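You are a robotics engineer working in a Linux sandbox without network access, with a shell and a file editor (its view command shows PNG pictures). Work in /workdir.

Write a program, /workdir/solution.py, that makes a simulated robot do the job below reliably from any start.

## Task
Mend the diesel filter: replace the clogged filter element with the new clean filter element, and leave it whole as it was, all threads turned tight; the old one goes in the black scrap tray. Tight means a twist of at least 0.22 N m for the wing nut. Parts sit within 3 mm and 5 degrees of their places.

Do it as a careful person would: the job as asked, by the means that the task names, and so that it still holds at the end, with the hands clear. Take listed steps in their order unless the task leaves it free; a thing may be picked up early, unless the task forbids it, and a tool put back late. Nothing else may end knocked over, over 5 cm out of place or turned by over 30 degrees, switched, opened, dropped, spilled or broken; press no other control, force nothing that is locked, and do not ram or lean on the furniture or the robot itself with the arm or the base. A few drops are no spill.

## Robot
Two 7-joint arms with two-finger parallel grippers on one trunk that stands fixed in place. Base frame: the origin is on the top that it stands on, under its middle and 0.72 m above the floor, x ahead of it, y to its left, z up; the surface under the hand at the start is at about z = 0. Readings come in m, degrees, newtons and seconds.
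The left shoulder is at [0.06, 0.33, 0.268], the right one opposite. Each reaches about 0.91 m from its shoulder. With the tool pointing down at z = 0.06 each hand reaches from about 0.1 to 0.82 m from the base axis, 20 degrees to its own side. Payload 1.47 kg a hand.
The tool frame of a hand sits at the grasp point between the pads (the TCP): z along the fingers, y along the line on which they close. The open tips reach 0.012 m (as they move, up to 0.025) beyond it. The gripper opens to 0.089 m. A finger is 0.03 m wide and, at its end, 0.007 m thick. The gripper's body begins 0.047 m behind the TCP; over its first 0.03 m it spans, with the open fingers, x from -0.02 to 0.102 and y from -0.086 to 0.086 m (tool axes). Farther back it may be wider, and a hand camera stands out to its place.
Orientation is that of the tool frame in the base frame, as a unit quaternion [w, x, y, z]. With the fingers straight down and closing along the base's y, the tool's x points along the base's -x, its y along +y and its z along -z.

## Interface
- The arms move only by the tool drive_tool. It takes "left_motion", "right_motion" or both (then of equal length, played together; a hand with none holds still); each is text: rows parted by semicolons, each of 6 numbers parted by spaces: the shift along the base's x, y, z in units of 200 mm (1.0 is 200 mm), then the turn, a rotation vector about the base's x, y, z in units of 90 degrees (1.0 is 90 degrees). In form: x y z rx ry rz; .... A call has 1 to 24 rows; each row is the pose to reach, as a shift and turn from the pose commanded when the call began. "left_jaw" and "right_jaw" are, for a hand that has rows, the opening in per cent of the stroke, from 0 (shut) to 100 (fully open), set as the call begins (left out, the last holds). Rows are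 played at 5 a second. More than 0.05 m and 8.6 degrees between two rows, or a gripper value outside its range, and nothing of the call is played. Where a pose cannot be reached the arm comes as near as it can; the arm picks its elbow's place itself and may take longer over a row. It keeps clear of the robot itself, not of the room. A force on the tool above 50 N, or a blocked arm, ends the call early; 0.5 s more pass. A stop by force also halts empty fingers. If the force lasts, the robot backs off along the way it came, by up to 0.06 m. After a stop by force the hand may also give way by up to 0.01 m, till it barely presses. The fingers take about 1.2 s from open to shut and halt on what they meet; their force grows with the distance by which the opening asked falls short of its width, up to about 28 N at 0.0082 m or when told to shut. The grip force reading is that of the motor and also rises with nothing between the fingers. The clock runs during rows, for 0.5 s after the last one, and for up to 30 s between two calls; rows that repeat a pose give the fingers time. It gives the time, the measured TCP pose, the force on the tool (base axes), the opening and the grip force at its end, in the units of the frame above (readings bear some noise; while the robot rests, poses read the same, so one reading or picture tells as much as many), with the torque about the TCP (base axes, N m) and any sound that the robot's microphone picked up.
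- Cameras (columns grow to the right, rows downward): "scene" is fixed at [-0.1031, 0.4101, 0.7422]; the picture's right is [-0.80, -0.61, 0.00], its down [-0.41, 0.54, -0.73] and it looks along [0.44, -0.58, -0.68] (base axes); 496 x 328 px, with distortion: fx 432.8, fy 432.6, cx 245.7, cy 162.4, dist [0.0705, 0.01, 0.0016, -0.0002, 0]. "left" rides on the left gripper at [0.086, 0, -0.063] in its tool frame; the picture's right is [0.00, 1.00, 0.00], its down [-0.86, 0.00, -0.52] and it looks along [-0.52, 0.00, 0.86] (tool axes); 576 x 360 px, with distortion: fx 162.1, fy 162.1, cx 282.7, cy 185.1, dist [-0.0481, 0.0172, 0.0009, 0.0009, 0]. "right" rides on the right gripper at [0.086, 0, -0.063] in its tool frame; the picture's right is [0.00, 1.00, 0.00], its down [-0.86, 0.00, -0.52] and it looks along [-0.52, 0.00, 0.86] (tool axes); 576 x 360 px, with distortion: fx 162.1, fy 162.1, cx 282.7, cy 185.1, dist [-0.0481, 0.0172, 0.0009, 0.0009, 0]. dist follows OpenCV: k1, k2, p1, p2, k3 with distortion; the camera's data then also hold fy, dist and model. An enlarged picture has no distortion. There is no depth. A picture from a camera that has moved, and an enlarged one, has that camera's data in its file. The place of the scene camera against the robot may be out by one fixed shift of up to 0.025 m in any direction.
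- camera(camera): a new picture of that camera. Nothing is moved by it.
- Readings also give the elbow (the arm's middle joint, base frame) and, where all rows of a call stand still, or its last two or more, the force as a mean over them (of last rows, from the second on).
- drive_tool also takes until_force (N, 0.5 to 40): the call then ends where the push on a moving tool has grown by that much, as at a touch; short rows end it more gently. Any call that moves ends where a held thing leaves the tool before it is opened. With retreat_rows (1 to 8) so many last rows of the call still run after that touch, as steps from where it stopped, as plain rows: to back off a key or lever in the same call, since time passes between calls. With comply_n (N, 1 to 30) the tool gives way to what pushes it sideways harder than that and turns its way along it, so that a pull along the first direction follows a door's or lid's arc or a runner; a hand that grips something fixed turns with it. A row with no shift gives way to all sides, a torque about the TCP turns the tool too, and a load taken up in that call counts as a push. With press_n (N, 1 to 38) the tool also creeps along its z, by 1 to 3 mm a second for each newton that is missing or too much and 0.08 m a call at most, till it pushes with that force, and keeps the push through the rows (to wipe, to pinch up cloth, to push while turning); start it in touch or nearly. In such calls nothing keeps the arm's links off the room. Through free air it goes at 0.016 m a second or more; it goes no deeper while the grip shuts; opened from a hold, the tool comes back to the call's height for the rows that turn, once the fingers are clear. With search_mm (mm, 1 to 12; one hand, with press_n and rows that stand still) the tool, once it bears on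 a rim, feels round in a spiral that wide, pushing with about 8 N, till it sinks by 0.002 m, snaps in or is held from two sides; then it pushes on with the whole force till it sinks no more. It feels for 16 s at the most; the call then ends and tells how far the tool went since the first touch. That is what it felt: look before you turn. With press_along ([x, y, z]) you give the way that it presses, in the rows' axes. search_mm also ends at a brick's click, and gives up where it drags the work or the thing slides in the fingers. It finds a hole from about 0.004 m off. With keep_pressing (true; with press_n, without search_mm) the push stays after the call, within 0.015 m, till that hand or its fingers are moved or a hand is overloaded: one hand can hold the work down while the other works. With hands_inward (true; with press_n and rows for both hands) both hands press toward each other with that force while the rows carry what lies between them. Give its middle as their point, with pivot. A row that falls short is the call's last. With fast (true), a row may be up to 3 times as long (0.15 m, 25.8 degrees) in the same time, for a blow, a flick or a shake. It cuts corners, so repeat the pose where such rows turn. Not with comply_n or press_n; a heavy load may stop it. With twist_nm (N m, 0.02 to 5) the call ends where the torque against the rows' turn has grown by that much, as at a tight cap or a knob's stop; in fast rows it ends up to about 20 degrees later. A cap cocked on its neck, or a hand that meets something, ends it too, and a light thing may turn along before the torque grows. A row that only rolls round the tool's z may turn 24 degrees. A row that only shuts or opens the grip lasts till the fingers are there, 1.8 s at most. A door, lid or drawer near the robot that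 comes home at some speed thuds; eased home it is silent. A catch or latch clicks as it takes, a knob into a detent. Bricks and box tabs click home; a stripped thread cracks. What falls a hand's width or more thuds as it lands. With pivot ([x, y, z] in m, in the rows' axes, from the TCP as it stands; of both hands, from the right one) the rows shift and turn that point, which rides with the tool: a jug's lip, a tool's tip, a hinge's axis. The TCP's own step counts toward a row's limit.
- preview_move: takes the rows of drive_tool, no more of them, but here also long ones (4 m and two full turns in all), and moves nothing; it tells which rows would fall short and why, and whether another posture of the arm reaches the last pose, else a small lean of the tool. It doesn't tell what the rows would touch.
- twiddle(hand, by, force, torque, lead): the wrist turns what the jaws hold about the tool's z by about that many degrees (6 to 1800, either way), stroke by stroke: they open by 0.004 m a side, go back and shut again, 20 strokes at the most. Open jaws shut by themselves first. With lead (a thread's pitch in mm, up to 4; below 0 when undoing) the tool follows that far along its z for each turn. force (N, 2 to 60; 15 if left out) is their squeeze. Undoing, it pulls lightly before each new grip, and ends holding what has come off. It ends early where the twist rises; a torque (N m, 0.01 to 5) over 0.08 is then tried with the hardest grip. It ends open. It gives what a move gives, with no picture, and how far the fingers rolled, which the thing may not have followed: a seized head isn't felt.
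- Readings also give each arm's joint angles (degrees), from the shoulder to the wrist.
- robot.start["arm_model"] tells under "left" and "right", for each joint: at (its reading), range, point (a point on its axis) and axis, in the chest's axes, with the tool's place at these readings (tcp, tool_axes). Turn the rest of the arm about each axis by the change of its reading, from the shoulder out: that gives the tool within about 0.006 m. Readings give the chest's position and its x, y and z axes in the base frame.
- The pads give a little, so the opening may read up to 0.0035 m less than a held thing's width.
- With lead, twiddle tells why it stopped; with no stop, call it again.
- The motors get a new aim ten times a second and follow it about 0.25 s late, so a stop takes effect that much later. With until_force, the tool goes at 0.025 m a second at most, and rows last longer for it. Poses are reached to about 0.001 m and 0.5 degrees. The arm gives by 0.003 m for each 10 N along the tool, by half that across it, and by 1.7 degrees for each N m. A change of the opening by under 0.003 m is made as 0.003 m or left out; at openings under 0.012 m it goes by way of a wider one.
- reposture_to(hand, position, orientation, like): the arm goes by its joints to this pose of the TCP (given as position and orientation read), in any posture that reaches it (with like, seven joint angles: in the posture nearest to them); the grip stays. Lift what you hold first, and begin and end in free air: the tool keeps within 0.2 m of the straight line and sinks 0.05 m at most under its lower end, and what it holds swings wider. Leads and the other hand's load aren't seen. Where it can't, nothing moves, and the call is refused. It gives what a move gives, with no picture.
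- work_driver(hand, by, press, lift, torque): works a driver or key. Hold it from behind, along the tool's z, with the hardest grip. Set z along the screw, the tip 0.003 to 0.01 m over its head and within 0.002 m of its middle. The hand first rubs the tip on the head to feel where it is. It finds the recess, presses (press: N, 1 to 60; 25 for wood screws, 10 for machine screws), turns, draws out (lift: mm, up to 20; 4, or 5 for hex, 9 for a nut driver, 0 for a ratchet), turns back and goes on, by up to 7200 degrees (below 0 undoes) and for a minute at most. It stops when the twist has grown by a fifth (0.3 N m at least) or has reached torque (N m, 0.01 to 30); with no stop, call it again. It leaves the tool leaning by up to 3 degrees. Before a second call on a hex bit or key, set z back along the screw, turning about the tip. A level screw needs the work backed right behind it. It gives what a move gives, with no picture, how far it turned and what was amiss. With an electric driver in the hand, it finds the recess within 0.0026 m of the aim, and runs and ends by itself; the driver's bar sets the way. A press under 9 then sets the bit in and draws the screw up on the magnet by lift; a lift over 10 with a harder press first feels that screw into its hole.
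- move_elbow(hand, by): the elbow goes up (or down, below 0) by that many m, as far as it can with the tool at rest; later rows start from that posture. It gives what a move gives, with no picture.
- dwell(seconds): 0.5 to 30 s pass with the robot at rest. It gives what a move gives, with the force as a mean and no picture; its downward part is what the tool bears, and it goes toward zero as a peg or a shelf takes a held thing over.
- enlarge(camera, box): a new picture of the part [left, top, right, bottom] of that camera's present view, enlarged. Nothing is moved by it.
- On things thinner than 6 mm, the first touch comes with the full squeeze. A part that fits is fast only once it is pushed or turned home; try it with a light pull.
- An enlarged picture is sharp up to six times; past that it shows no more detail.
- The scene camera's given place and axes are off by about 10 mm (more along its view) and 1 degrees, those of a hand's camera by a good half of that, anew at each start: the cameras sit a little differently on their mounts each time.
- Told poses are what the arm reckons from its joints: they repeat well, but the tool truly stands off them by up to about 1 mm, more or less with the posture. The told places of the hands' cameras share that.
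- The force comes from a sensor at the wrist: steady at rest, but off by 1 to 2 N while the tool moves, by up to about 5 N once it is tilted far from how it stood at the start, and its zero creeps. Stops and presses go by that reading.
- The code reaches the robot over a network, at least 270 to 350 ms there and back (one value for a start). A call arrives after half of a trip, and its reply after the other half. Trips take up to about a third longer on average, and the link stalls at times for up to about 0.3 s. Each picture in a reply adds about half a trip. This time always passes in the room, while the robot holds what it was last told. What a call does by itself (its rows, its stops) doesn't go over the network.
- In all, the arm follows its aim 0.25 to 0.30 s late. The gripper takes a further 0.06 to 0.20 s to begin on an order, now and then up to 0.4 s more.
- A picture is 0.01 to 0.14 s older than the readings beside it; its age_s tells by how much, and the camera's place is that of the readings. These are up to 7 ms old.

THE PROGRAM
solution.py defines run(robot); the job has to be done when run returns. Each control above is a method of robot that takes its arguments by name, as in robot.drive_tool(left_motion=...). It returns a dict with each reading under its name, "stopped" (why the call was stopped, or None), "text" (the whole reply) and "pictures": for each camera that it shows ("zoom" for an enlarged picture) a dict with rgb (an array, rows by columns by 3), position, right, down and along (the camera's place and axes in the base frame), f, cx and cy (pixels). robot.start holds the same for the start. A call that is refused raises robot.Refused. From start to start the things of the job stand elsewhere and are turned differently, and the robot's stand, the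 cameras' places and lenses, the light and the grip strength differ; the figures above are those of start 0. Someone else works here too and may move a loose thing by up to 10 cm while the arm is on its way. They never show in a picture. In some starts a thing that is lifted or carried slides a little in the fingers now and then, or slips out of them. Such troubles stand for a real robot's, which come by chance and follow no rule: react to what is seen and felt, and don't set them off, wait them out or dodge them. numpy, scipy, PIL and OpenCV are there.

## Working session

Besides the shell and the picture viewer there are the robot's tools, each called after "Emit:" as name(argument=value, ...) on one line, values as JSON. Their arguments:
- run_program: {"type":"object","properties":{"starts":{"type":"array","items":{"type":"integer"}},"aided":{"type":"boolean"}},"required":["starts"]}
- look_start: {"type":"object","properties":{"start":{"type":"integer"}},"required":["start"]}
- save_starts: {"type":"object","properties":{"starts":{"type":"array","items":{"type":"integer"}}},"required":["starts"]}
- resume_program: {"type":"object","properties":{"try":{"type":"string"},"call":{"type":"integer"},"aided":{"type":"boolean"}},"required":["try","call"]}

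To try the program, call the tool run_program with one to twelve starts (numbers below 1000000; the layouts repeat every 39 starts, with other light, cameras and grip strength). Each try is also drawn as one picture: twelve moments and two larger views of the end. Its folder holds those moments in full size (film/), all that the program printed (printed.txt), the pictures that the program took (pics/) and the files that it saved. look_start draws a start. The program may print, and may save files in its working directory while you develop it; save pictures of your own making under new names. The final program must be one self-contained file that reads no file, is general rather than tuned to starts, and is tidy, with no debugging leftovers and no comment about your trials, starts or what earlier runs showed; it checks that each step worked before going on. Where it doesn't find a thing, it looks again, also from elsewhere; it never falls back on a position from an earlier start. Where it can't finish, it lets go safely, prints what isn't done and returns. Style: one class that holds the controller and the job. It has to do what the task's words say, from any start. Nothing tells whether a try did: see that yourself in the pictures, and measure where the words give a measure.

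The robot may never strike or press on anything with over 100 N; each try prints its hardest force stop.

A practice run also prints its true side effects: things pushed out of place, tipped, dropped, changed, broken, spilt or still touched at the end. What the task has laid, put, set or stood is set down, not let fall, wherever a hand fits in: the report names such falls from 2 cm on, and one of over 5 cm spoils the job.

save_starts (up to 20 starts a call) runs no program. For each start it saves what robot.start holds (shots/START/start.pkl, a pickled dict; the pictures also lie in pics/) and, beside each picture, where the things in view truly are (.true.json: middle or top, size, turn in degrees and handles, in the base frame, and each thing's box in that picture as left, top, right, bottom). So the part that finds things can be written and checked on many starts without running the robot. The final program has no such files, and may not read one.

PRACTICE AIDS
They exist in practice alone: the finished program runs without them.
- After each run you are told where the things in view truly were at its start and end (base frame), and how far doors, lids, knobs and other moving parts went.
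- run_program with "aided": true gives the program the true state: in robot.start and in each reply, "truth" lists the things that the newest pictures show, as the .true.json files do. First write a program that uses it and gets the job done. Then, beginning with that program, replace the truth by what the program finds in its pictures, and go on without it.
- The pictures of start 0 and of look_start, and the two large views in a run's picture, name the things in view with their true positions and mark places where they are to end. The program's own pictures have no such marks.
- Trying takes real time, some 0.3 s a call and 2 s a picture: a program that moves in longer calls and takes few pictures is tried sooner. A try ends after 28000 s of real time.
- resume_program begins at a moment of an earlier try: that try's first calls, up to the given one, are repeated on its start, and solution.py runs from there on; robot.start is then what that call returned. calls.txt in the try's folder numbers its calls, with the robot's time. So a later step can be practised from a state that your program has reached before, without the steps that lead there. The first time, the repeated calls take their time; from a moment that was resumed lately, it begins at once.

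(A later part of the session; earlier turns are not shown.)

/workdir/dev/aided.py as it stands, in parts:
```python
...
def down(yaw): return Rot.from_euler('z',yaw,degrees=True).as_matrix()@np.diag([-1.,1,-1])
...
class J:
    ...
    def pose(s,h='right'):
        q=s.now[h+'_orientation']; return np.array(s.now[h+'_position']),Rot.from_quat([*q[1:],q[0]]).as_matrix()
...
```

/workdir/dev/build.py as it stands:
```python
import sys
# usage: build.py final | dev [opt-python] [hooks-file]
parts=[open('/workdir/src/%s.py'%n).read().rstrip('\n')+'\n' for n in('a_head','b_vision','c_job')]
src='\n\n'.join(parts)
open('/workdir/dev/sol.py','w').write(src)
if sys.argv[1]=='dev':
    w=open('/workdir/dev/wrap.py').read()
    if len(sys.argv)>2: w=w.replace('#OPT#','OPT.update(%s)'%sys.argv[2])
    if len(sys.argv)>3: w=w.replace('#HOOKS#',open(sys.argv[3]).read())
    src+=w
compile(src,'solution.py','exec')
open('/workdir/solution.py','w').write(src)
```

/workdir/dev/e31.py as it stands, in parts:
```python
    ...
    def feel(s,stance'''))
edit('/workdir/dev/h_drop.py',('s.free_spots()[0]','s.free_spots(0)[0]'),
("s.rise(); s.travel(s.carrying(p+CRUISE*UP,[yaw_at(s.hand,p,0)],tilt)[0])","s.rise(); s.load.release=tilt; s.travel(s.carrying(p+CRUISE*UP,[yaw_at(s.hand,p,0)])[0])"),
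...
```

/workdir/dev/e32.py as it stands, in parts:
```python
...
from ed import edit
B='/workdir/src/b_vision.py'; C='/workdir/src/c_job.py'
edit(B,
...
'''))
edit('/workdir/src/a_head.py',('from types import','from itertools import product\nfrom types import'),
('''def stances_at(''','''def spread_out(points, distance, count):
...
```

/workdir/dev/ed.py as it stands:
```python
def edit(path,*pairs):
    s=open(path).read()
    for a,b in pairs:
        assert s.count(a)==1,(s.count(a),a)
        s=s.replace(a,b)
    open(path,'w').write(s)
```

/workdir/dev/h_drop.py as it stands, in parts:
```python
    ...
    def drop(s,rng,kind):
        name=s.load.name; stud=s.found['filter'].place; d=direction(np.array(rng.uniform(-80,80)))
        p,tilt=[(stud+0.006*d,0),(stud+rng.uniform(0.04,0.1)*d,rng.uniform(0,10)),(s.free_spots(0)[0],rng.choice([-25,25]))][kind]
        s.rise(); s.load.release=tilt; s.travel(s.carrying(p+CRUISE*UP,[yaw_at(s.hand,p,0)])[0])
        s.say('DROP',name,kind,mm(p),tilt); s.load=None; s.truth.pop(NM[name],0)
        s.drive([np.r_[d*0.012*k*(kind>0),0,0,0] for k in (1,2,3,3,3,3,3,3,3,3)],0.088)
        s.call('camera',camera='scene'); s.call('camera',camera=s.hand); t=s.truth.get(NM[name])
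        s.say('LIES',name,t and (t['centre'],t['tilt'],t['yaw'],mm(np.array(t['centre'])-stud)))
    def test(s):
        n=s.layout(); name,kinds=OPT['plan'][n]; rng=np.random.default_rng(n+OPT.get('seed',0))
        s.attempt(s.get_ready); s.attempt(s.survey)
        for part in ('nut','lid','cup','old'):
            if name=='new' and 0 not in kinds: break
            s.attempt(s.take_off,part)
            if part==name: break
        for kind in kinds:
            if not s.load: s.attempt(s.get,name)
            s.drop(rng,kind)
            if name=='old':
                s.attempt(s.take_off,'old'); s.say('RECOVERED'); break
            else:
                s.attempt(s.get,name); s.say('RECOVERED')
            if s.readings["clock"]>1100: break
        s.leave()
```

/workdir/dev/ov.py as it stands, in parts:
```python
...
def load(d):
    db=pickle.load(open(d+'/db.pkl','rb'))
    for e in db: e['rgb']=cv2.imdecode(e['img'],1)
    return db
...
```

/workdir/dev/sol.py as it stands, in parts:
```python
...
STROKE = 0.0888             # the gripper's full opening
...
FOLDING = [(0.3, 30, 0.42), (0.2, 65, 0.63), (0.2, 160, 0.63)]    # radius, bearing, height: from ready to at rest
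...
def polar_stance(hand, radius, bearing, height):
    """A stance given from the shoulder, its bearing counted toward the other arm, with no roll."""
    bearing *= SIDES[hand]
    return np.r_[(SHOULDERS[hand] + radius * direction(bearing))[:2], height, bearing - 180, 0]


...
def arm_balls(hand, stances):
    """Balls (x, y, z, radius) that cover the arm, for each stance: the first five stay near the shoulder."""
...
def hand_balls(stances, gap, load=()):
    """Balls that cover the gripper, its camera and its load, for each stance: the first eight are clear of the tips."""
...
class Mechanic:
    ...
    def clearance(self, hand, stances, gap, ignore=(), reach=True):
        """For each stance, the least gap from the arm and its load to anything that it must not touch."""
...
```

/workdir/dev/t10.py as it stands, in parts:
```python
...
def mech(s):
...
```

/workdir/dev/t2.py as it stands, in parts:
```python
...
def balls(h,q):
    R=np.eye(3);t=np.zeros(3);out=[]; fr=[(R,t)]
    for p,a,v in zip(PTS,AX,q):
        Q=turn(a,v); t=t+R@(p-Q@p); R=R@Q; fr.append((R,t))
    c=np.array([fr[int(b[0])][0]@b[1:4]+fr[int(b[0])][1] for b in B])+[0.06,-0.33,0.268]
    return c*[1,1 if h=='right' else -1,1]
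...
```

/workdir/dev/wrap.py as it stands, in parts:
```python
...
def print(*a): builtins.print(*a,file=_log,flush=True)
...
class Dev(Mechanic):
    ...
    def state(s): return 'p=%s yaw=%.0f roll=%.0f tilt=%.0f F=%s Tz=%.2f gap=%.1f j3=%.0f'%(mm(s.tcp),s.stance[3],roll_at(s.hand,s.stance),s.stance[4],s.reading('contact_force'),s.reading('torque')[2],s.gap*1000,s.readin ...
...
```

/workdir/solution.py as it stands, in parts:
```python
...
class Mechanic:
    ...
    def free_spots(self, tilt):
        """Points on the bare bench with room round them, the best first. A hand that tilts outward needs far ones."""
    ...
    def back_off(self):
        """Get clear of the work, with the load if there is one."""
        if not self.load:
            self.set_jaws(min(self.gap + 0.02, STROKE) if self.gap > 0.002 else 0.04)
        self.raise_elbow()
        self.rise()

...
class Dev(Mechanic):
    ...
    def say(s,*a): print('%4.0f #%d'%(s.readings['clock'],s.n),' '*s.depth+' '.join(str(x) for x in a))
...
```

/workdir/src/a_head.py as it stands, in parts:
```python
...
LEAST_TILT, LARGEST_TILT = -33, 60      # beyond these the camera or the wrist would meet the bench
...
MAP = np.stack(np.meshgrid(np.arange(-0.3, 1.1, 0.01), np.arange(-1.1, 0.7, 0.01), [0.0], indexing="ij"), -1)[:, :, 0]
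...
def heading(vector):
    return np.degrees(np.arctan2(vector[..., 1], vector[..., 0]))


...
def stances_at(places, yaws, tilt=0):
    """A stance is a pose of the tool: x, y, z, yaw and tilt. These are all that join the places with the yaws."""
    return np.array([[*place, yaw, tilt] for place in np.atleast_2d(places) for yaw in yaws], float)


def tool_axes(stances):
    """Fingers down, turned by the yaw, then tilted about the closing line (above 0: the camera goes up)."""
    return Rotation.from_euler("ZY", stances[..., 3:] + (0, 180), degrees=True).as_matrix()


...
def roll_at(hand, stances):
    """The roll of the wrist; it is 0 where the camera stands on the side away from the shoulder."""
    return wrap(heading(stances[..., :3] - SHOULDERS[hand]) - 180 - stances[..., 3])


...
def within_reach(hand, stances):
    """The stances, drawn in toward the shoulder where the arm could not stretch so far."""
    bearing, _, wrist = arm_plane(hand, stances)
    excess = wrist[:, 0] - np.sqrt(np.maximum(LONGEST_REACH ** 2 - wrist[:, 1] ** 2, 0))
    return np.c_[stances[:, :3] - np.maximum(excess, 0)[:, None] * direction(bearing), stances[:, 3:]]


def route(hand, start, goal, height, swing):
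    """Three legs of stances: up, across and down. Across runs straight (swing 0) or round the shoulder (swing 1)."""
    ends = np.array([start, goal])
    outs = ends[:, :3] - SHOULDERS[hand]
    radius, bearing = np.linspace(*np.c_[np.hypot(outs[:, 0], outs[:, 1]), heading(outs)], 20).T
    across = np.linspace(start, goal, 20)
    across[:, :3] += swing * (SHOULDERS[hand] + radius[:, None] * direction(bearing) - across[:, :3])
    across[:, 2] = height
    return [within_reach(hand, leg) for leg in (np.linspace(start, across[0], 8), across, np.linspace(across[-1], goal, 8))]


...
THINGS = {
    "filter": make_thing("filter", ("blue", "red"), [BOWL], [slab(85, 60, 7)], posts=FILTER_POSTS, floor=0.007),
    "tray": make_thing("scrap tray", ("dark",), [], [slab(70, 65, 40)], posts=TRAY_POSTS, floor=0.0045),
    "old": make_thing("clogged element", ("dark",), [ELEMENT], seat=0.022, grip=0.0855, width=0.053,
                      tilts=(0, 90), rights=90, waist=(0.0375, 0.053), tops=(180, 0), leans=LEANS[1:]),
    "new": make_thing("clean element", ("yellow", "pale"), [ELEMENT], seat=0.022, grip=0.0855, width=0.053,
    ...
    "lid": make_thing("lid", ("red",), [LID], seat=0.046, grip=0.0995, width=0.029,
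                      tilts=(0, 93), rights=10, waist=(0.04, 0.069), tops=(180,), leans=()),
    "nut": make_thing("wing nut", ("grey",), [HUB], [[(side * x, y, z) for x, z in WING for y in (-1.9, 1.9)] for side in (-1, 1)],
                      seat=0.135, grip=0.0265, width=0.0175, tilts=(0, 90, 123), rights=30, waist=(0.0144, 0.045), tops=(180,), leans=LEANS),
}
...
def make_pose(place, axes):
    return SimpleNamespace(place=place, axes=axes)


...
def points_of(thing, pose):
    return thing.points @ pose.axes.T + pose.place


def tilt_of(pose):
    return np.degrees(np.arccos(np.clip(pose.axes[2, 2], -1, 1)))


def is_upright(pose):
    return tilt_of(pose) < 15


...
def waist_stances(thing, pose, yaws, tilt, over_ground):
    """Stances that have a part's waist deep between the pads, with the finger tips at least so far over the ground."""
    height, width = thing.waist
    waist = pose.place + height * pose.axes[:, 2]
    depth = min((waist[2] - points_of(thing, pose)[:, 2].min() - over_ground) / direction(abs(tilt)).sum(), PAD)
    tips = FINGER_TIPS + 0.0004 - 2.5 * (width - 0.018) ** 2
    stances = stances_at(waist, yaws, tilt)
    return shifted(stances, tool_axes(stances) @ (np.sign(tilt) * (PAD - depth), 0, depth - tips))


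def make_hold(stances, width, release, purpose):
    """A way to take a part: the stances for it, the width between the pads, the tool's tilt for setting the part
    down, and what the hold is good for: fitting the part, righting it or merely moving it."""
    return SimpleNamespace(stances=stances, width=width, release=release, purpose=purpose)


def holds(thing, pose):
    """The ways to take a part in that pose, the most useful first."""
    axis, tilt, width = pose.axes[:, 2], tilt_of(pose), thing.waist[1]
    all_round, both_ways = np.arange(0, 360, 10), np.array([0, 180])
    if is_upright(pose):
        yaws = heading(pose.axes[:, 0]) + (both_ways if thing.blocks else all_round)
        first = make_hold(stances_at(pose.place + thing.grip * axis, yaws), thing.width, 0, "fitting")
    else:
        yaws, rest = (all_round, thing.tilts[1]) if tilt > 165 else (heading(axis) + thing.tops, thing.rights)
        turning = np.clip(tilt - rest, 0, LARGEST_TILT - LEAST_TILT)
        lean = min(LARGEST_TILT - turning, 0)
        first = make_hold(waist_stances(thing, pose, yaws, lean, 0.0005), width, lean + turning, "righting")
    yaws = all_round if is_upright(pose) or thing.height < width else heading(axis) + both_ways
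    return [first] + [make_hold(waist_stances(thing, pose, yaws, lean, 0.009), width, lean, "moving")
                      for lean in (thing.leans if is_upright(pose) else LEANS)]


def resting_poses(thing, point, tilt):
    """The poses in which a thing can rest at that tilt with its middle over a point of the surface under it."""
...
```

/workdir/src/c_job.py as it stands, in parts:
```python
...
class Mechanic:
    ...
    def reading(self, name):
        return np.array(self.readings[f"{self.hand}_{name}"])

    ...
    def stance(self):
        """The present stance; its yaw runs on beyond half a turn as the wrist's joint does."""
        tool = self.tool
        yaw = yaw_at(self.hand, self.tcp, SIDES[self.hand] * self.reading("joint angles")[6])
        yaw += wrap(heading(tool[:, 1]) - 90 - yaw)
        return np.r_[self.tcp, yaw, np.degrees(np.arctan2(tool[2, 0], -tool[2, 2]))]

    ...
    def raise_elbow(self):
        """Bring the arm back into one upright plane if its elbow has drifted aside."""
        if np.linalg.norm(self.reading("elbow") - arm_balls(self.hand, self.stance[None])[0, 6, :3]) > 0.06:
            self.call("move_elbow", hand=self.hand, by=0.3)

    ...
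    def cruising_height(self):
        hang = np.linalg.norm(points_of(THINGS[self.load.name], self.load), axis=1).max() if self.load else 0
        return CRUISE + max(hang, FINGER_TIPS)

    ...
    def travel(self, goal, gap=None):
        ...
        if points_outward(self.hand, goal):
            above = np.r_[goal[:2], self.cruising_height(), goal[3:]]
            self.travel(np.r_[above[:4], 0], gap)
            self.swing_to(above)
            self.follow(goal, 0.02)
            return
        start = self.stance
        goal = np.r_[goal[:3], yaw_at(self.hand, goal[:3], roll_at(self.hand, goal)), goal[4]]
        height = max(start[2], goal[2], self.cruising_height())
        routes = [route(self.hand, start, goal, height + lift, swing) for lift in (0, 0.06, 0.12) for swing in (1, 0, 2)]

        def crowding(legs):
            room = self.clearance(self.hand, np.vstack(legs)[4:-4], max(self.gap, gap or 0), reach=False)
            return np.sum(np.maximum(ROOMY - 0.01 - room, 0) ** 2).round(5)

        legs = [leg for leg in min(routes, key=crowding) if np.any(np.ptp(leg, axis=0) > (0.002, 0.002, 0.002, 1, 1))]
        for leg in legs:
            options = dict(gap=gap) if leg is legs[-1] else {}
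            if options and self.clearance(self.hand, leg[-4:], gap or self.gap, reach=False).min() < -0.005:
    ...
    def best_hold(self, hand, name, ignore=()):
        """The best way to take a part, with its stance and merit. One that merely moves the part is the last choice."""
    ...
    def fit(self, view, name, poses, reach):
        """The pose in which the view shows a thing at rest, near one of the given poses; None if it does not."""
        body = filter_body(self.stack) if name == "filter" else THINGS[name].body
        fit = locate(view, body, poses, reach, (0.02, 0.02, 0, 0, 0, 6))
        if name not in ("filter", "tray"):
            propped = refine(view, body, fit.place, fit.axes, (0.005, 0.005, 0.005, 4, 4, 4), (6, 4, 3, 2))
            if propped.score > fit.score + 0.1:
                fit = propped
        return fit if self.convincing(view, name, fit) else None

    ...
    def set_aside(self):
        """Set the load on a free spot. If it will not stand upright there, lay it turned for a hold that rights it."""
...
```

```bash
cd /workdir && awk '/^==/{n++} n>4' dev/o.txt | grep -v "heard thud" | cut -c1-110
```

```text
== runs/025_start19
 387 LIES lid ([0.144, 0.035, 0.036], 93, 175.0, '[-108.3 314.1 36.0]')
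 400 hold moving [90.2 42.1 41.3] roll -6 tilt 0 release 0 merit -27.8
 426 KEY right hand out of reach, approached as far as the arm can row 6 (row 6: the arm would meet the robot'
 426 FAIL pick_up the arm could not follow its way
 430 hold moving [87.0 46.4 40.6] roll -5 tilt -33 release -33 merit -32.1
 444 KEY right hand out of reach, approached as far as the arm can row 8 (row 8: the arm would meet the robot'
 444 FAIL pick_up the arm could not follow its way
 448 hold moving [87.3 44.7 39.1] roll -6 tilt 0 release 0 merit -32.9
 461 KEY right hand out of reach, approached as far as the arm can row 6 (row 6: the arm would meet the robot'
 461 FAIL pick_up the arm could not follow its way
 465 hold moving [86.9 45.2 41.0] roll -5 tilt -20 release -20 merit -33.2
 478 KEY right hand out of reach, approached as far as the arm can row 8 (row 8: the arm would meet the robot'
 478 FAIL pick_up the arm could not follow its way
 482 hold moving [87.0 48.0 40.6] roll -5 tilt -33 release -33 merit -32.4
 494 KEY right hand out of reach, approached as far as the arm can row 8 (row 8: the arm would meet the robot'
 494 FAIL pick_up the arm could not follow its way
 498 hold moving [87.3 46.0 38.8] roll -6 tilt -20 release -20 merit -32.9
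 511 KEY right hand out of reach, approached as far as the arm can row 7 (row 7: the arm would meet the robot'
 511 FAIL pick_up the arm could not follow its way
 515 hold moving [87.3 46.6 38.4] roll -5 tilt -33 release -33 merit -33.3
 528 KEY right hand out of reach, approached as far as the arm can row 8 (row 8: the arm would meet the robot'
 528 FAIL pick_up the arm could not follow its way
 532 hold moving [87.1 46.7 38.4] roll -6 tilt -33 release -33 merit -33.7
 545 KEY right hand out of reach, approached as far as the arm can row 8 (row 8: the arm would meet the robot'
 545 FAIL pick_up the arm could not follow its way
    s.attempt(s.get,name); s.say('RECOVERED')
    raise RuntimeError(stopped or "the arm could not follow its way")
RuntimeError: the arm could not follow its way
== runs/025_start21
  94 LIES new ([0.289, 0.108, 0.038], 0, 94.0, '[108.0 127.7 38.0]')
 126 RECOVERED
 135 LIES new ([0.277, 0.009, 0.038], 0, 131.0, '[96.0 28.7 38.0]')
 167 RECOVERED
 175 LIES new ([0.317, 0.177, 0.038], 0, 145.0, '[136.0 196.7 38.0]')
 202 RECOVERED
 213 LIES new ([0.259, 0.117, 0.038], 0, 150.0, '[78.0 136.7 38.0]')
 244 RECOVERED
 251 LIES new ([0.319, 0.029, 0.027], 90, -63.0, '[138.0 48.7 27.0]')
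 307 hold moving [320.2 28.8 34.3] roll 104 tilt 0 release 0 merit -3.6
 350 hold righting [273.5 200.3 34.0] roll -9 tilt -20 release 60 merit 32.2
 405 RECOVERED
== runs/025_start29
 436 LIES old ([0.35, -0.003, 0.027], 90, -113.0, '[129.0 -59.1 27.0]')
 447 hold righting [350.0 -2.4 34.3] roll 73 tilt 0 release 0 merit 20.8
 487 RECOVERED
== runs/025_start3
 322 LIES nut ([0.479, 0.098, 0.009], 90, -13.0, '[283.7 129.0 9.0]')
 384 hold moving [484.4 95.7 36.3] roll -145 tilt -20 release -20 merit -7.4
 456 hold righting [386.9 -112.1 24.1] roll -18 tilt 0 release 60 merit 35.0
 498 FAIL set_down the wing nut is not where it was
 541 RECOVERED
 553 LIES nut ([0.148, 0.223, 0.009], 90, -128.0, '[-47.3 254.0 9.0]')
 562 hold righting [150.6 221.0 24.1] roll 119 tilt 0 release 60 merit -6.5
 596 KEY right hand out of reach, approached as far as the arm can row 4 (row 4: the arm would meet the other 
 596 FAIL pick_up the arm could not follow its way
 599 hold righting [150.6 221.0 24.1] roll 119 tilt 0 release 60 merit -6.5
 612 KEY right hand out of reach, approached as far as the arm can row 7 (row 7: the arm would meet the other 
 612 FAIL pick_up the arm could not follow its way
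 615 hold righting [150.6 221.0 24.1] roll 119 tilt 0 release 60 merit -6.5
 628 KEY right hand out of reach, approached as far as the arm can row 7 (row 7: the arm would meet the other 
 628 FAIL pick_up the arm could not follow its way
 631 hold righting [150.6 221.0 24.1] roll 119 tilt 0 release 60 merit -6.5
 644 KEY right hand out of reach, approached as far as the arm can row 7 (row 7: the arm would meet the other 
 644 FAIL pick_up the arm could not follow its way
 646 hold righting [150.6 221.0 24.1] roll 119 tilt 0 release 60 merit -6.5
 659 KEY right hand out of reach, approached as far as the arm can row 7 (row 7: the arm would meet the other 
 659 FAIL pick_up the arm could not follow its way
 662 hold righting [150.6 221.0 24.1] roll 119 tilt 0 release 60 merit -6.5
 675 KEY right hand out of reach, approached as far as the arm can row 7 (row 7: the arm would meet the other 
 675 FAIL pick_up the arm could not follow its way
 678 hold righting [150.6 221.0 24.1] roll 119 tilt 0 release 60 merit -6.5
 690 KEY right hand out of reach, approached as far as the arm can row 7 (row 7: the arm would meet the other 
 690 FAIL pick_up the arm could not follow its way
 693 hold righting [150.6 221.0 24.1] roll 119 tilt 0 release 60 merit -6.5
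 706 KEY right hand out of reach, approached as far as the arm can row 7 (row 7: the arm would meet the other 
 706 FAIL pick_up the arm could not follow its way
    s.attempt(s.get,name); s.say('RECOVERED')
    raise RuntimeError(stopped or "the arm could not follow its way")
RuntimeError: the arm could not follow its way
== runs/025_start4
 362 LIES nut ([0.134, 0.147, 0.009], 90, 45.0, '[-27.6 134.0 9.0]')
 373 hold righting [131.4 148.0 24.1] roll -52 tilt 0 release 60 merit 3.8
 432 FAIL pick_up the fingers have missed their hold
 438 hold moving [131.5 148.4 32.6] roll 12 tilt 0 release 0 merit -2.8
 473 hold righting [224.2 217.6 24.1] roll 21 tilt 0 release 60 merit 16.2
 493 FAIL pick_up the fingers have missed their hold
 499 hold moving [224.1 217.5 32.6] roll 93 tilt 0 release 0 merit -0.5
 534 hold righting [364.6 -32.3 24.2] roll -8 tilt -0 release 60 merit 35.0
 555 FAIL pick_up the fingers have missed their hold
 602 hold righting [364.8 -32.3 24.2] roll -103 tilt -0 release 60 merit 35.0
 608 hold moving [374.9 -10.2 32.6] roll 3 tilt 0 release 0 merit -0.5
 648 hold righting [355.2 -36.5 24.1] roll 31 tilt 0 release 60 merit 35.0
 718 RECOVERED
 730 LIES nut ([0.16, -0.066, 0.017], 90, 36.0, '[-1.7 -79.7 17.0]')
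 740 hold moving [157.7 -64.4 43.9] roll -16 tilt -33 release -33 merit -4.0
 769 STOP stopped in row 3 (left hand): the held thing left the tool
 769 FAIL pick_up the part has slipped from the fingers
 785 hold moving [531.3 -137.2 36.9] roll 75 tilt -33 release -33 merit -23.8
 830 FAIL pick_up the wing nut is not where it was
 852 hold moving [146.5 -68.8 36.9] roll 2 tilt -33 release -33 merit -3.6
 890 KEY left hand out of reach, approached as far as the arm can row 5 (row 5: the arm would meet the other a
 890 FAIL pick_up the arm could not follow its way
 892 hold moving [148.5 -62.8 36.3] roll 33 tilt -20 release -20 merit -3.9
 932 STOP stopped in row 4 (left hand): the held thing left the tool
 932 FAIL set_down the part has slipped from the fingers
 947 hold righting [129.6 -141.8 24.1] roll 109 tilt 0 release 60 merit 1.5
1042 RECOVERED
1056 KEY left hand out of reach, approached as far as the arm can row 14 (row 14: the arm would meet the other
    raise RuntimeError(stopped or "the arm could not follow its way")
RuntimeError: the arm could not follow its way
== runs/025_start5
 384 LIES lid ([0.494, -0.017, 0.041], 134, 46.0, '[297.8 122.0 41.0]')
 419 FAIL pick_up there is no room to take the lid
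 424 FAIL pick_up there is no room to take the lid
 427 FAIL pick_up there is no room to take the lid
 430 FAIL pick_up there is no room to take the lid
 433 FAIL pick_up there is no room to take the lid
 436 FAIL pick_up there is no room to take the lid
 439 FAIL pick_up there is no room to take the lid
 442 FAIL pick_up there is no room to take the lid
    s.attempt(s.get,name); s.say('RECOVERED')
    raise RuntimeError(f"there is no room to take the {thing.label}")
RuntimeError: there is no room to take the lid
== runs/025_start7
 378 LIES nut ([0.443, -0.013, 0.008], 122, -153.0, '[207.9 153.2 8.0]')
 387 hold moving [443.8 -15.8 32.6] roll -1 tilt 0 release 0 merit -0.5
 445 hold righting [424.9 -72.0 24.1] roll -21 tilt 0 release 60 merit 35.0
 514 RECOVERED
 517 STOP stopped in row 9 (right hand): the held thing left the tool
    raise RuntimeError("the part has slipped from the fingers")
RuntimeError: the part has slipped from the fingers
== runs/025_start8
 446 LIES cup ([0.326, -0.32, 0.014], 122, 161.0, '[131.0 -394.1 14.0]')
 460 hold moving [329.0 -324.0 33.2] roll 131 tilt 0 release 0 merit -0.5
 492 KEY the right forearm leant on something, up to 30 N 
 492 STOP stopped in row 6 (right hand): the arm was blocked (forearm on something outside)
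 492 FAIL set_down stopped in row 6 (right hand): the arm was blocked (forearm on something outside)
 511 hold righting [528.1 -321.3 28.6] roll -21 tilt -23 release 60 merit 2.0
 578 RECOVERED
 592 LIES cup ([0.262, 0.043, 0.016], 180, -155.0, '[67.0 -31.1 16.0]')
 603 hold righting [261.3 43.8 31.7] roll 52 tilt 0 release 57 merit 0.7
 644 hold righting [574.8 -397.4 28.6] roll 2 tilt -23 release 60 merit 3.2
 712 RECOVERED
 724 LIES cup ([0.306, -0.34, 0.008], 180, 108.0, '[111.0 -414.1 8.0]')
 741 hold moving [305.4 -340.5 33.2] roll 98 tilt 0 release 0 merit -0.5
 778 hold righting [360.4 -400.3 24.7] roll 27 tilt 0 release 57 merit 29.0
 817 hold moving [572.0 -394.6 37.5] roll 3 tilt 33 release 33 merit -1.5
 862 hold righting [557.9 -340.6 28.5] roll 9 tilt -22 release 60 merit 32.0
 923 RECOVERED
 938 LIES cup ([0.287, 0.072, 0.014], 122, 72.0, '[92.0 -2.1 14.0]')
 951 hold moving [292.5 71.4 32.9] roll -140 tilt 33 release 33 merit -3.3
1003 hold righting [568.4 -297.5 28.6] roll 96 tilt -23 release 60 merit 8.4
1077 RECOVERED
1089 LIES cup ([0.304, -0.345, 0.008], 0, -105.0, '[109.0 -419.1 8.0]')
1126 RECOVERED
```

```bash
cd /workdir && f(){ awk -v a=$2 -v b=$3 '$1+0>=a && $1+0<=b' runs/025_start$1/log.txt | grep -vE "${4:- NO }" | sed -E 's/#[0-9]+ +//; s/; the commanded.*measured one//' | cut -c1-${5:-190}; }; echo S0; f 0 333 411 zzz 130| grep -E "fit|hold|shut" | tail -22; echo S3; f 3 562 600 " NO " 260; echo S4; f 4 425 433; f 4 486 494; f 4 550 556; echo S8; f 8 478 500 " NO " 260
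```

```text
S0
 368 fit[53] nut NO s=0.16 c=0.94 [344.9 218.1 14.1] y-73 t123 err=[70.7 90.2 -4.2] tilt=180
 368 fit[54] nut NO s=0.15 c=0.24 [177.6 -67.2 0.0] y59 t0 err=[-87.4 -192.2 -0.5] tilt=180
 368 fit[54] nut NO s=0.34 c=0.19 [183.5 -55.7 9.0] y37 t90 err=[-74.5 -189.9 -3.0] tilt=180
 368 fit[54] nut NO s=0.23 c=0.08 [142.9 -66.2 14.1] y153 t123 err=[-117.8 -182.5 -4.2] tilt=180
 368 fit[55] nut NO s=0.25 c=0.33 [205.8 -47.6 7.0] y60 t0 err=[-59.2 -172.6 6.5] tilt=180
 368 fit[55] nut NO s=0.28 c=0.01 [236.5 -80.1 16.0] y-119 t90 err=[-38.6 -199.5 4.0] tilt=180
 368 fit[55] nut NO s=0.31 c=0.00 [208.3 -84.1 21.1] y158 t123 err=[-53.1 -200.2 2.8] tilt=180
 368 fit[56] nut NO s=0.16 c=0.00 [159.4 -24.8 7.0] y107 t0 err=[-105.6 -149.8 6.5] tilt=180
 368 fit[56] nut NO s=0.27 c=0.21 [153.2 -46.1 16.0] y-136 t90 err=[-119.9 -162.9 4.0] tilt=180
 368 fit[56] nut NO s=0.39 c=0.22 [132.5 -57.0 21.1] y130 t123 err=[-125.1 -175.8 2.8] tilt=180
 368 fit[57] nut NO s=0.31 c=0.67 [235.9 39.4 40.4] y104 t14 err=[-26.7 -84.1 39.6] tilt=180
 368 fit[57] nut NO s=0.30 c=0.01 [273.0 46.0 16.0] y-106 t90 err=[-3.1 -75.8 4.0] tilt=180
 368 fit[57] nut NO s=0.24 c=0.69 [231.6 38.8 21.1] y-15 t123 err=[-35.9 -95.5 2.8] tilt=180
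 368 fit[58] nut NO s=0.21 c=0.64 [186.7 49.1 7.0] y38 t0 err=[-78.3 -75.9 6.5] tilt=180
 368 fit[58] nut NO s=0.31 c=0.36 [148.9 20.3 16.0] y-156 t90 err=[-120.8 -94.2 4.0] tilt=180
 368 fit[58] nut NO s=0.26 c=0.45 [149.0 29.9 21.1] y94 t123 err=[-106.4 -94.4 2.8] tilt=180
 368 hold fitting [267.2 123.2 37.8] roll 4 tilt 0 release 0 merit 13.2
 396 fit[59] nut ok s=0.38 c=0.48 [263.7 123.6 8.0] y66 t4 err=[-0.5 -1.5 7.5] tilt=180
 396 fit[59] nut NO s=0.31 c=0.25 [259.4 139.5 9.0] y62 t90 err=[4.5 9.1 -3.0] tilt=180
 396 fit[59] nut NO s=0.25 c=0.36 [262.7 120.6 14.1] y-31 t123 err=[-7.2 -12.8 -4.2] tilt=180
 408 shut p=[265.3 123.3 34.3] yaw=-114 roll=-0 tilt=-0 F=[0.7 0.3 0.2] Tz=-0.02 gap=17.9 j3=12
 408 fit[60] nut NO s=0.29 c=0.47 [263.7 121.5 8.0] y65 t4 err=[-1.5 -3.6 7.5] tilt=179
S3
 562 recognise nut
 562 fit[79] nut ok s=0.51 c=0.67 [139.3 230.0 9.0] y52 t90 err=[0.3 -0.2 -0.0] tilt=90
 562 fit[85] nut ok s=0.47 c=0.74 [129.9 -49.0 -61.6] y-15 t91 err=[-21.0 -283.1 -70.8] tilt=90
 562 choose nut {'right': (35, 12), 'left': (35, 35)}
 562 use right
 562 fetch nut
 562 pick_up nut
 562 hold righting [150.6 221.0 24.1] roll 119 tilt 0 release 60 merit -6.5
 596 KEY right hand out of reach, approached as far as the arm can row 4 (row 4: the arm would meet the other arm; short by 0.035 m and 0.0 degrees)
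 596 FAIL pick_up the arm could not follow its way p=[143.8 179.8 476.1] yaw=-218 roll=119 tilt=0 F=[-0.1 -0.7  0.6] Tz=0.00 gap=70.0 j3=31
 596 back_off
 599 put_on nut
 599 choose nut {'right': (35, 12), 'left': (35, 35)}
 599 use right
 599 fetch nut
 599 pick_up nut
 599 hold righting [150.6 221.0 24.1] roll 119 tilt 0 release 60 merit -6.5
S4
 430 feel 3 to z 24.1 free p=[131.5 148.2 24.6] yaw=-44 roll=-54 tilt=-0 F=[-0.6 -0.1  0. ] Tz=0.01 gap=70.4 j3=10
 432 shut p=[131.4 152.9 33.2] yaw=-44 roll=-54 tilt=0 F=[-0.4 -1.2 14.9] Tz=0.01 gap=29.2 j3=10
 432 FAIL pick_up the fingers have missed their hold p=[131.4 152.9 33.2] yaw=-44 roll=-54 tilt=0 F=[-0.4 -1.2 14.9] Tz=0.01 gap=29.2 j3=10
 432 back_off
 490 feel 3 to z 24.1 free p=[224.0 217.8 24.0] yaw=-127 roll=21 tilt=-0 F=[-0.4 -0.1  0.1] Tz=0.01 gap=69.7 j3=9
 493 shut p=[227.5 221.3 33.6] yaw=-127 roll=20 tilt=1 F=[ 2.1 -1.9 12.2] Tz=0.02 gap=28.8 j3=9
 493 FAIL pick_up the fingers have missed their hold p=[227.5 221.3 33.6] yaw=-127 roll=20 tilt=1 F=[ 2.1 -1.9 12.2] Tz=0.02 gap=28.8 j3=9
 493 back_off
 553 feel 3 to z 24.2 free p=[365.0 -32.3 24.7] yaw=-127 roll=-9 tilt=-0 F=[-0.1 -0.1  0. ] Tz=0.01 gap=70.0 j3=-19
 555 shut p=[369.9 -29.7 33.4] yaw=-127 roll=-9 tilt=0 F=[ 2.3 -2.5 15.7] Tz=0.00 gap=28.8 j3=-19
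 555 FAIL pick_up the fingers have missed their hold p=[369.9 -29.7 33.4] yaw=-127 roll=-9 tilt=0 F=[ 2.3 -2.5 15.7] Tz=0.00 gap=28.8 j3=-19
 555 back_off
S8
 481 shut p=[330.7 -324.8 35.4] yaw=-310 roll=131 tilt=0 F=[-0.1 -0.8  4.5] Tz=-0.02 gap=16.0 j3=15
 483 set_aside
 483 easiest right [323.5 -380.5 35.5] roll -110 tilt 0 merit 35
 483 set_down
 492 KEY the right forearm leant on something, up to 30 N 
 492 STOP stopped in row 6 (right hand): the arm was blocked (forearm on something outside)
 492 FAIL set_down stopped in row 6 (right hand): the arm was blocked (forearm on something outside) p=[326.3 -361.7 215.6] yaw=-161 roll=-26 tilt=0 F=[-0.3  0.  -1.1] Tz=-0.01 gap=16.0 j3=-24
 492 back_off
 494 elbow [ 14.5 -43.6 -18.3 153.7 -13.3  68.9 -13. ]
 495 put_on cup
 495 set_aside
 495 easiest right [523.7 -321.9 35.5] roll -110 tilt 0 merit 35
 495 set_down
```

```bash
cd /workdir && grep -H "^END" runs/020_*/log.txt runs/025_*/log.txt | sed 's/runs.//; s/.log.txt:END//' | cut -c1-130; cat > dev/t16.py <<'EOF'
import sys,pickle; sys.path.insert(0,'/workdir/dev')
from t10 import *
m,th=mech(3); m.found={}
def parts(hand,st,gap=0.07):
    st=np.array([st],float); arm,grip=arm_balls(hand,st),hand_balls(st,gap); balls=np.concatenate([arm[:,5:],grip],1)
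    other="left" if hand=="right" else "right"; rest=polar_stance(other,*FOLDING[-1])[None]
    ob=np.vstack([arm_balls(other,rest)[0],hand_balls(rest,STROKE)[0]])
    d=np.linalg.norm(balls[0][:,None,:3]-ob[None,:,:3],axis=-1)-balls[0][:,None,3]-ob[None,:,3]
    i,j=np.unravel_index(d.argmin(),d.shape); print(hand,st[0],'gap to other %.3f'%d.min(),i,j,balls[0][i],ob[j],'clear',m.clearance(hand,st,gap,reach=False))
parts('right',[0.1438,0.1798,0.476,-218,0])
for z in (0.024,0.08,0.2,0.3,0.4): parts('right',[0.1506,0.221,z,-218,0])
print(pickle.load(open('/workdir/runs/025_start8/state.pkl','rb'))['walls'])
EOF
python3 dev/t16.py; grep -E "other a" -A1 runs/025_start4/log.txt runs/025_start15/log.txt | grep -E "KEY|FAIL" | cut -c1-260; grep "other arm" runs/025_start3/log.txt -A1 | grep FAIL | cut -c1-150
```

```text
020_start1 real 1355 cpu 37
020_start12 real 1494 cpu 35
020_start14 real 1432 cpu 38
020_start18 real 16 cpu 1
020_start2 real 1441 cpu 36
020_start22 real 1441 cpu 39
020_start23 real 1495 cpu 36
020_start24 real 1455 cpu 39
020_start26 real 1515 cpu 36
020_start27 real 1444 cpu 37
020_start33 real 453 cpu 13
020_start9 real 1456 cpu 39
025_start0 real 1250 cpu 205 elbow-wall 0.223 right put_on 424 elbow-dev 0.089 right calibrate_camera 26
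025_start11 real 976 cpu 52 elbow-wall 0.235 right put_on 420 elbow-dev 0.101 right put_on 420
025_start15 real 1013 cpu 42 elbow-wall 0.234 right calibrate_camera 23 elbow-dev 0.091 right put_on 276
025_start16 real 119 cpu 14 elbow-wall 0.389 right calibrate_camera 58 elbow-dev 0.111 right calibrate_camera 58
025_start19 real 665 cpu 27 elbow-wall 0.606 right pick_up 262 elbow-dev 0.183 right unscrew_nut 61
025_start21 real 384 cpu 20 elbow-wall 0.206 right calibrate_camera 22 elbow-dev 0.072 right calibrate_camera 18
025_start29 real 610 cpu 24 elbow-wall 0.174 right set_in_tray 251 elbow-dev 0.067 right pick_up 213
025_start3 real 854 cpu 114 elbow-wall 0.196 right unscrew_nut 45 elbow-dev 0.071 right calibrate_camera 29
025_start4 real 1185 cpu 153 elbow-wall 0.203 right use 285 elbow-dev 0.075 right survey 25
025_start5 real 563 cpu 29 elbow-wall 0.214 right calibrate_camera 51 elbow-dev 0.162 right unscrew_nut 105
025_start7 real 682 cpu 55 elbow-wall 0.325 right calibrate_camera 61 elbow-dev 0.151 right unscrew_nut 84
025_start8 real 1238 cpu 53 elbow-wall 0.113 right set_down 251 elbow-dev 0.101 right set_down 251
right [   0.144    0.18     0.476 -218.       0.   ] gap to other -0.004 11 7 [0.156 0.196 0.586 0.042] [0.118 0.271 0.564 0.05 ] clear [-0.044]
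right [   0.151    0.221    0.024 -218.       0.   ] gap to other 0.035 10 2 [0.151 0.221 0.274 0.047] [0.06  0.33  0.268 0.06 ] clear [-0.005]
right [   0.151    0.221    0.08  -218.       0.   ] gap to other 0.035 9 2 [0.151 0.221 0.26  0.047] [0.06  0.33  0.268 0.06 ] clear [-0.005]
right [   0.151    0.221    0.2   -218.       0.   ] gap to other 0.029 10 5 [0.151 0.221 0.45  0.047] [0.081 0.338 0.46  0.06 ] clear [-0.011]
right [   0.151    0.221    0.3   -218.       0.   ] gap to other -0.036 10 7 [0.151 0.221 0.55  0.047] [0.118 0.271 0.564 0.05 ] clear [-0.076]
right [   0.151    0.221    0.4   -218.       0.   ] gap to other -0.035 9 7 [0.151 0.221 0.58  0.047] [0.118 0.271 0.564 0.05 ] clear [-0.075]
[[ 1.     0.     0.785]
 [ 0.    -1.     0.525]]
runs/025_start4/log.txt: 890 #421    KEY left hand out of reach, approached as far as the arm can row 5 (row 5: the arm would meet the other arm; short by 0.009 m and 0.0 degrees)
runs/025_start4/log.txt- 890 #421    FAIL pick_up the arm could not follow its way p=[146.3 -71.5 428.5] yaw=-260 roll=2 tilt=-33 F=[-0.9 -0.9 -0.9] Tz=-0.08 gap=70.0 j3=31
runs/025_start4/log.txt:1056 #480 KEY left hand out of reach, approached as far as the arm can row 14 (row 14: the arm would meet the other arm; short by 0.009 m and 3.0 degrees)
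runs/025_start15/log.txt: 958 #473 KEY right hand out of reach, approached as far as the arm can row 11 (row 11: the arm would meet the other arm; short by 0.004 m and 1.0 degrees)
 596 #297    FAIL pick_up the arm could not follow its way p=[143.8 179.8 476.1] yaw=-218 roll=119 tilt=0 F=[-0.1 -0.7  0.6] Tz=0.00 gap=70.0 j3=31
 612 #301    FAIL pick_up the arm could not follow its way p=[143.9 178.7 473.9] yaw=-218 roll=119 tilt=-0 F=[ 0.1 -0.4  0.4] Tz=0.01 gap=70.0 j3=30
 628 #305    FAIL pick_up the arm could not follow its way p=[143.2 179.5 473.0] yaw=-218 roll=119 tilt=0 F=[-0.1 -0.4  0.6] Tz=0.01 gap=70.0 j3=30
 644 #309    FAIL pick_up the arm could not follow its way p=[144.1 178.4 472.7] yaw=-218 roll=119 tilt=0 F=[ 0.1 -0.3 -0.1] Tz=0.01 gap=70.0 j3=30
 659 #313    FAIL pick_up the arm could not follow its way p=[143.8 179.3 473.7] yaw=-218 roll=119 tilt=-0 F=[ 0.2 -0.6  0.6] Tz=0.01 gap=70.0 j3=30
 675 #317    FAIL pick_up the arm could not follow its way p=[143.9 179.2 473.7] yaw=-218 roll=119 tilt=0 F=[-0.1 -0.2  0.1] Tz=0.01 gap=70.0 j3=29
 690 #321    FAIL pick_up the arm could not follow its way p=[144.2 179.5 473.6] yaw=-218 roll=119 tilt=0 F=[ 0.  -0.5  0.6] Tz=0.00 gap=70.0 j3=29
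 706 #325    FAIL pick_up the arm could not follow its way p=[143.9 178.6 474.1] yaw=-218 roll=119 tilt=-0 F=[ 0.1 -0.4  0.7] Tz=0.00 gap=70.0 j3=29
```

```bash
cd /workdir && cat > dev/e33.py <<'EOF'
import sys; sys.path.insert(0,'/workdir/dev')
from ed import edit
A='/workdir/src/a_head.py'; B='/workdir/src/b_vision.py'; C='/workdir/src/c_job.py'
edit(A,
('tilts=(0, 93), rights','tilts=(0, 93, 134), rights'),
('tilts=(0, 90, 123), rights','tilts=(0, 90, 123, 180), rights'),
('''    all_round, both_ways = np.arange(0, 360, 10), np.array([0, 180])
    if is_upright(pose):
        yaws = heading(pose.axes[:, 0]) + (both_ways if thing.blocks else all_round)
        first = make_hold(stances_at(pose.place + thing.grip * axis, yaws), thing.width, 0, "fitting")
    else:
        yaws, rest = (all_round, thing.tilts[1]) if tilt > 165 else (heading(axis) + thing.tops, thing.rights)
        turning = np.clip(tilt - rest, 0, LARGEST_TILT - LEAST_TILT)
        lean = min(LARGEST_TILT - turning, 0)
        first = make_hold(waist_stances(thing, pose, yaws, lean, 0.0005), width, lean + turning, "righting")
''','''    all_round, both_ways = np.arange(0, 360, 10), np.array([0, 180])
    yaws = heading(pose.axes[:, 0]) + (both_ways if thing.blocks else all_round)
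    if is_upright(pose):
        first = make_hold(stances_at(pose.place + thing.grip * axis, yaws), thing.width, 0, "fitting")
    else:
        yaws = yaws + 90 if tilt > 165 else heading(axis) + thing.tops
        in_one_go = tilt - thing.rights < LARGEST_TILT - LEAST_TILT + 10
        turning = max(tilt - (thing.rights if in_one_go else max(rest for rest in thing.tilts if rest < tilt - 10)), 0)
        lean = np.clip(min(LARGEST_TILT - turning, 90 - tilt), LEAST_TILT, 0)
        first = make_hold(waist_stances(thing, pose, yaws, lean, -0.0005), width, min(lean + turning, LARGEST_TILT), "righting")
'''),
('''    """Three legs of stances: up, across and down. Across runs straight (swing 0) or round the shoulder (swing 1)."""''',
 '''    """Legs of stances: up, across and down. Across runs straight (swing 0) or round the shoulder (swing 1), and
    comes in several legs where the wrist rolls far."""'''),
('''    return [within_reach(hand, leg) for leg in (np.linspace(start, across[0], 8), across, np.linspace(across[-1], goal, 8))]
''','''    pieces = np.array_split(across, 1 + int(abs(roll_at(hand, goal) - roll_at(hand, start)) / 80))
    return [within_reach(hand, leg) for leg in (np.linspace(start, across[0], 8), *pieces, np.linspace(across[-1], goal, 8))]
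'''),
('''def tilt_of(pose):''','''def bottom_of(thing, pose):
    return points_of(thing, pose)[:, 2].min()


def tilt_of(pose):'''),
('waist[2] - points_of(thing, pose)[:, 2].min() - over_ground','waist[2] - bottom_of(thing, pose) - over_ground'),
)
edit(C,
('''            if propped.score > fit.score + 0.1:''','''            if propped.score > fit.score + 0.1 and abs(bottom_of(THINGS[name], propped) - bottom_of(THINGS[name], fit)) < 0.009:'''),
('''        height = max(start[2], goal[2], self.cruising_height())
        routes = [route(self.hand, start, goal, height + lift, swing) for lift in (0, 0.06, 0.12) for swing in (1, 0, 2)]
''','''        level = max(start[2], goal[2], self.cruising_height())
        heights = (level, level + 0.06, level + 0.12, self.cruising_height())
        routes = [route(self.hand, start, goal, height, swing) for height in heights for swing in (1, 0, 2)]
'''),
('''        """Bring the arm back into one upright plane if its elbow has drifted aside."""
        if np.linalg.norm(self.reading("elbow") - arm_balls(self.hand, self.stance[None])[0, 6, :3]) > 0.06:
''','''        """Bring the arm back into one upright plane if its elbow has drifted aside; near a wall, do so early."""
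        elbow = self.reading("elbow")
        to_wall = np.min(self.walls[:, 2] - self.walls[:, :2] @ elbow[:2], initial=1)
        if np.linalg.norm(elbow - arm_balls(self.hand, self.stance[None])[0, 6, :3]) > (0.06 if to_wall > 0.22 else 0.03):
'''),
)
EOF
python3 dev/e33.py; python3 dev/build.py dev; cat > dev/t13.py <<'EOF'
import sys,pickle; sys.path.insert(0,'/workdir/dev')
from t10 import *
np.set_printoptions(precision=1,suppress=True,linewidth=200)
m,th=mech(0)
for name in ('nut','cup','lid','new','old'):
    t=THINGS[name]
    for tilt in t.tilts:
        p=make_pose(*resting_poses(t,np.array([0.4,-0.1,0]),tilt)[1 if name=='nut' and tilt==90 else 0]); m.found[name]=p
        h=m.best_hold('right',name); b=h.stance
        m.hand='right'; m.load=SimpleNamespace(name=name,place=(p.place-b[:3])@tool_axes(b),axes=tool_axes(b).T@p.axes,release=h.release,purpose=h.purpose)
        m.bare|=np.linalg.norm(MAP-(0.4,0,0),axis=-1)<0.3; del m.found[name]
        m.set_down=lambda s: print('   -> set down',s[:3]*1000,'roll %.0f tilt %.0f'%(roll_at('right',s),s[4]),'part tilt %.0f'%tilt_of(make_pose(0,tool_axes(s)@m.load.axes)))
        print(name,tilt,h.purpose,b*(1000,1000,1000,1,1),'roll %.0f merit %.0f'%(roll_at('right',b),h.merit*1000),end='')
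        m.set_aside(); m.load=None
EOF
python3 dev/t13.py; grep -E "^ (38[4-9]|39[0-9]|4[01][0-9]) " runs/025_start5/log.txt | grep -E " ok |hold" | cut -c1-140
```

```text
nut 0 fitting [ 400.  -100.    26.5 -180.     0. ] roll 34 merit 35   -> set down [400.  -20.   26.5] roll -10 tilt 0 part tilt 0
nut 90 righting [ 402.9 -100.    23.1 -180.     0. ] roll 34 merit 35   -> set down [472.5  92.3  24. ] roll 0 tilt 60 part tilt 30
nut 123 righting [ 404.1 -100.    27.4 -180.   -33. ] roll 34 merit 26   -> set down [466.2  85.8  17.6] roll 0 tilt 60 part tilt 30
nut 180 righting [400.  -97.8  27.4 -90.  -33. ] roll -56 merit 26   -> set down [382.3  60.6  18.4] roll 0 tilt 24 part tilt 123
cup 0 fitting [ 400. -100.   30. -150.    0.] roll 4 merit 35   -> set down [400. -20.  30.] roll -10 tilt 0 part tilt 0
cup 123 righting [ 399.5 -100.    28.  -180.   -33. ] roll 34 merit 26   -> set down [420.   -8.9  20.1] roll 0 tilt 50 part tilt 40
cup 180 righting [ 403.2  -98.2   28.  -150.   -33. ] roll 4 merit 26   -> set down [389.1 -29.9  28.5] roll 0 tilt 24 part tilt 123
lid 0 fitting [ 400.  -100.    99.5 -150.     0. ] roll 4 merit 35   -> set down [400.  -20.   99.5] roll -10 tilt 0 part tilt 0
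lid 93 righting [ 397. -100.   41. -180.  -23.] roll 34 merit 35   -> set down [457.1  67.1  46.7] roll 0 tilt 60 part tilt 10
lid 134 righting [ 398.9 -100.    48.2 -180.   -33. ] roll 34 merit 35   -> set down [396.9 -24.   41.2] roll -10 tilt 8 part tilt 93
new 0 fitting [ 400.  -100.    85.5 -150.     0. ] roll 4 merit 35   -> set down [400.  -20.   85.5] roll -10 tilt 0 part tilt 0
new 90 righting [ 402.5 -100.    33.9 -180.   -20. ] roll 34 merit 35   -> set down [445.6  75.4  45.3] roll 0 tilt 60 part tilt 10
old 0 fitting [ 400.  -100.    85.5 -150.     0. ] roll 4 merit 35   -> set down [400.  -20.   85.5] roll -10 tilt 0 part tilt 0
old 90 righting [ 400.  -100.    34.3 -180.     0. ] roll 34 merit 35   -> set down [400.  -20.   34.3] roll -10 tilt 0 part tilt 90
 401 #229     fit[53] lid ok s=0.39 c=0.60 [496.0 -7.0 0.0] y0 t0 err=[2.0 10.0 3.5] tilt=134
 419 #241      hold fitting [496.0 -7.0 99.5] roll -4 tilt 0 release 0 merit -53.2
```

```bash
cd /workdir && python3 - <<'EOF'
import sys; sys.path.insert(0,'/workdir/dev')
from ed import edit
edit('/workdir/dev/h_drop.py',("            s.drop(rng,kind)\n","""            try: s.drop(rng,kind)
            except RuntimeError as e:
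                s.say('HARNESS',e); s.back_off()
                if s.load: s.load.release=0
"""),("s.free_spots(0)[0]","min(s.free_spots(0),key=lambda p:np.linalg.norm(p-(0.36,-0.05,0)))"))
EOF
python3 dev/build.py dev "dict(jpg=1,main='test',seed=200,plan={0:('nut',[1,2,1,2,0,1]),8:('nut',[2,1,2,1,0,1]),10:('nut',[1,0,2,1,2,1]),13:('nut',[0,1,2,1,2,1]),6:('cup',[2,1,2,1,2]),17:('cup',[1,2,1,2,0]),5:('lid',[2,2,1,2]),20:('lid',[2,1,2,2]),25:('lid',[1,2,2,2]),16:('new',[2,1,2,2,1,1,1,2,2]),28:('new',[2,1,2,2,1,1,1,2,2]),30:('old',[2])})" dev/h_drop.py && python3 -c "import ast;ast.parse(open('solution.py').read())"
```

```text
(no output)
```

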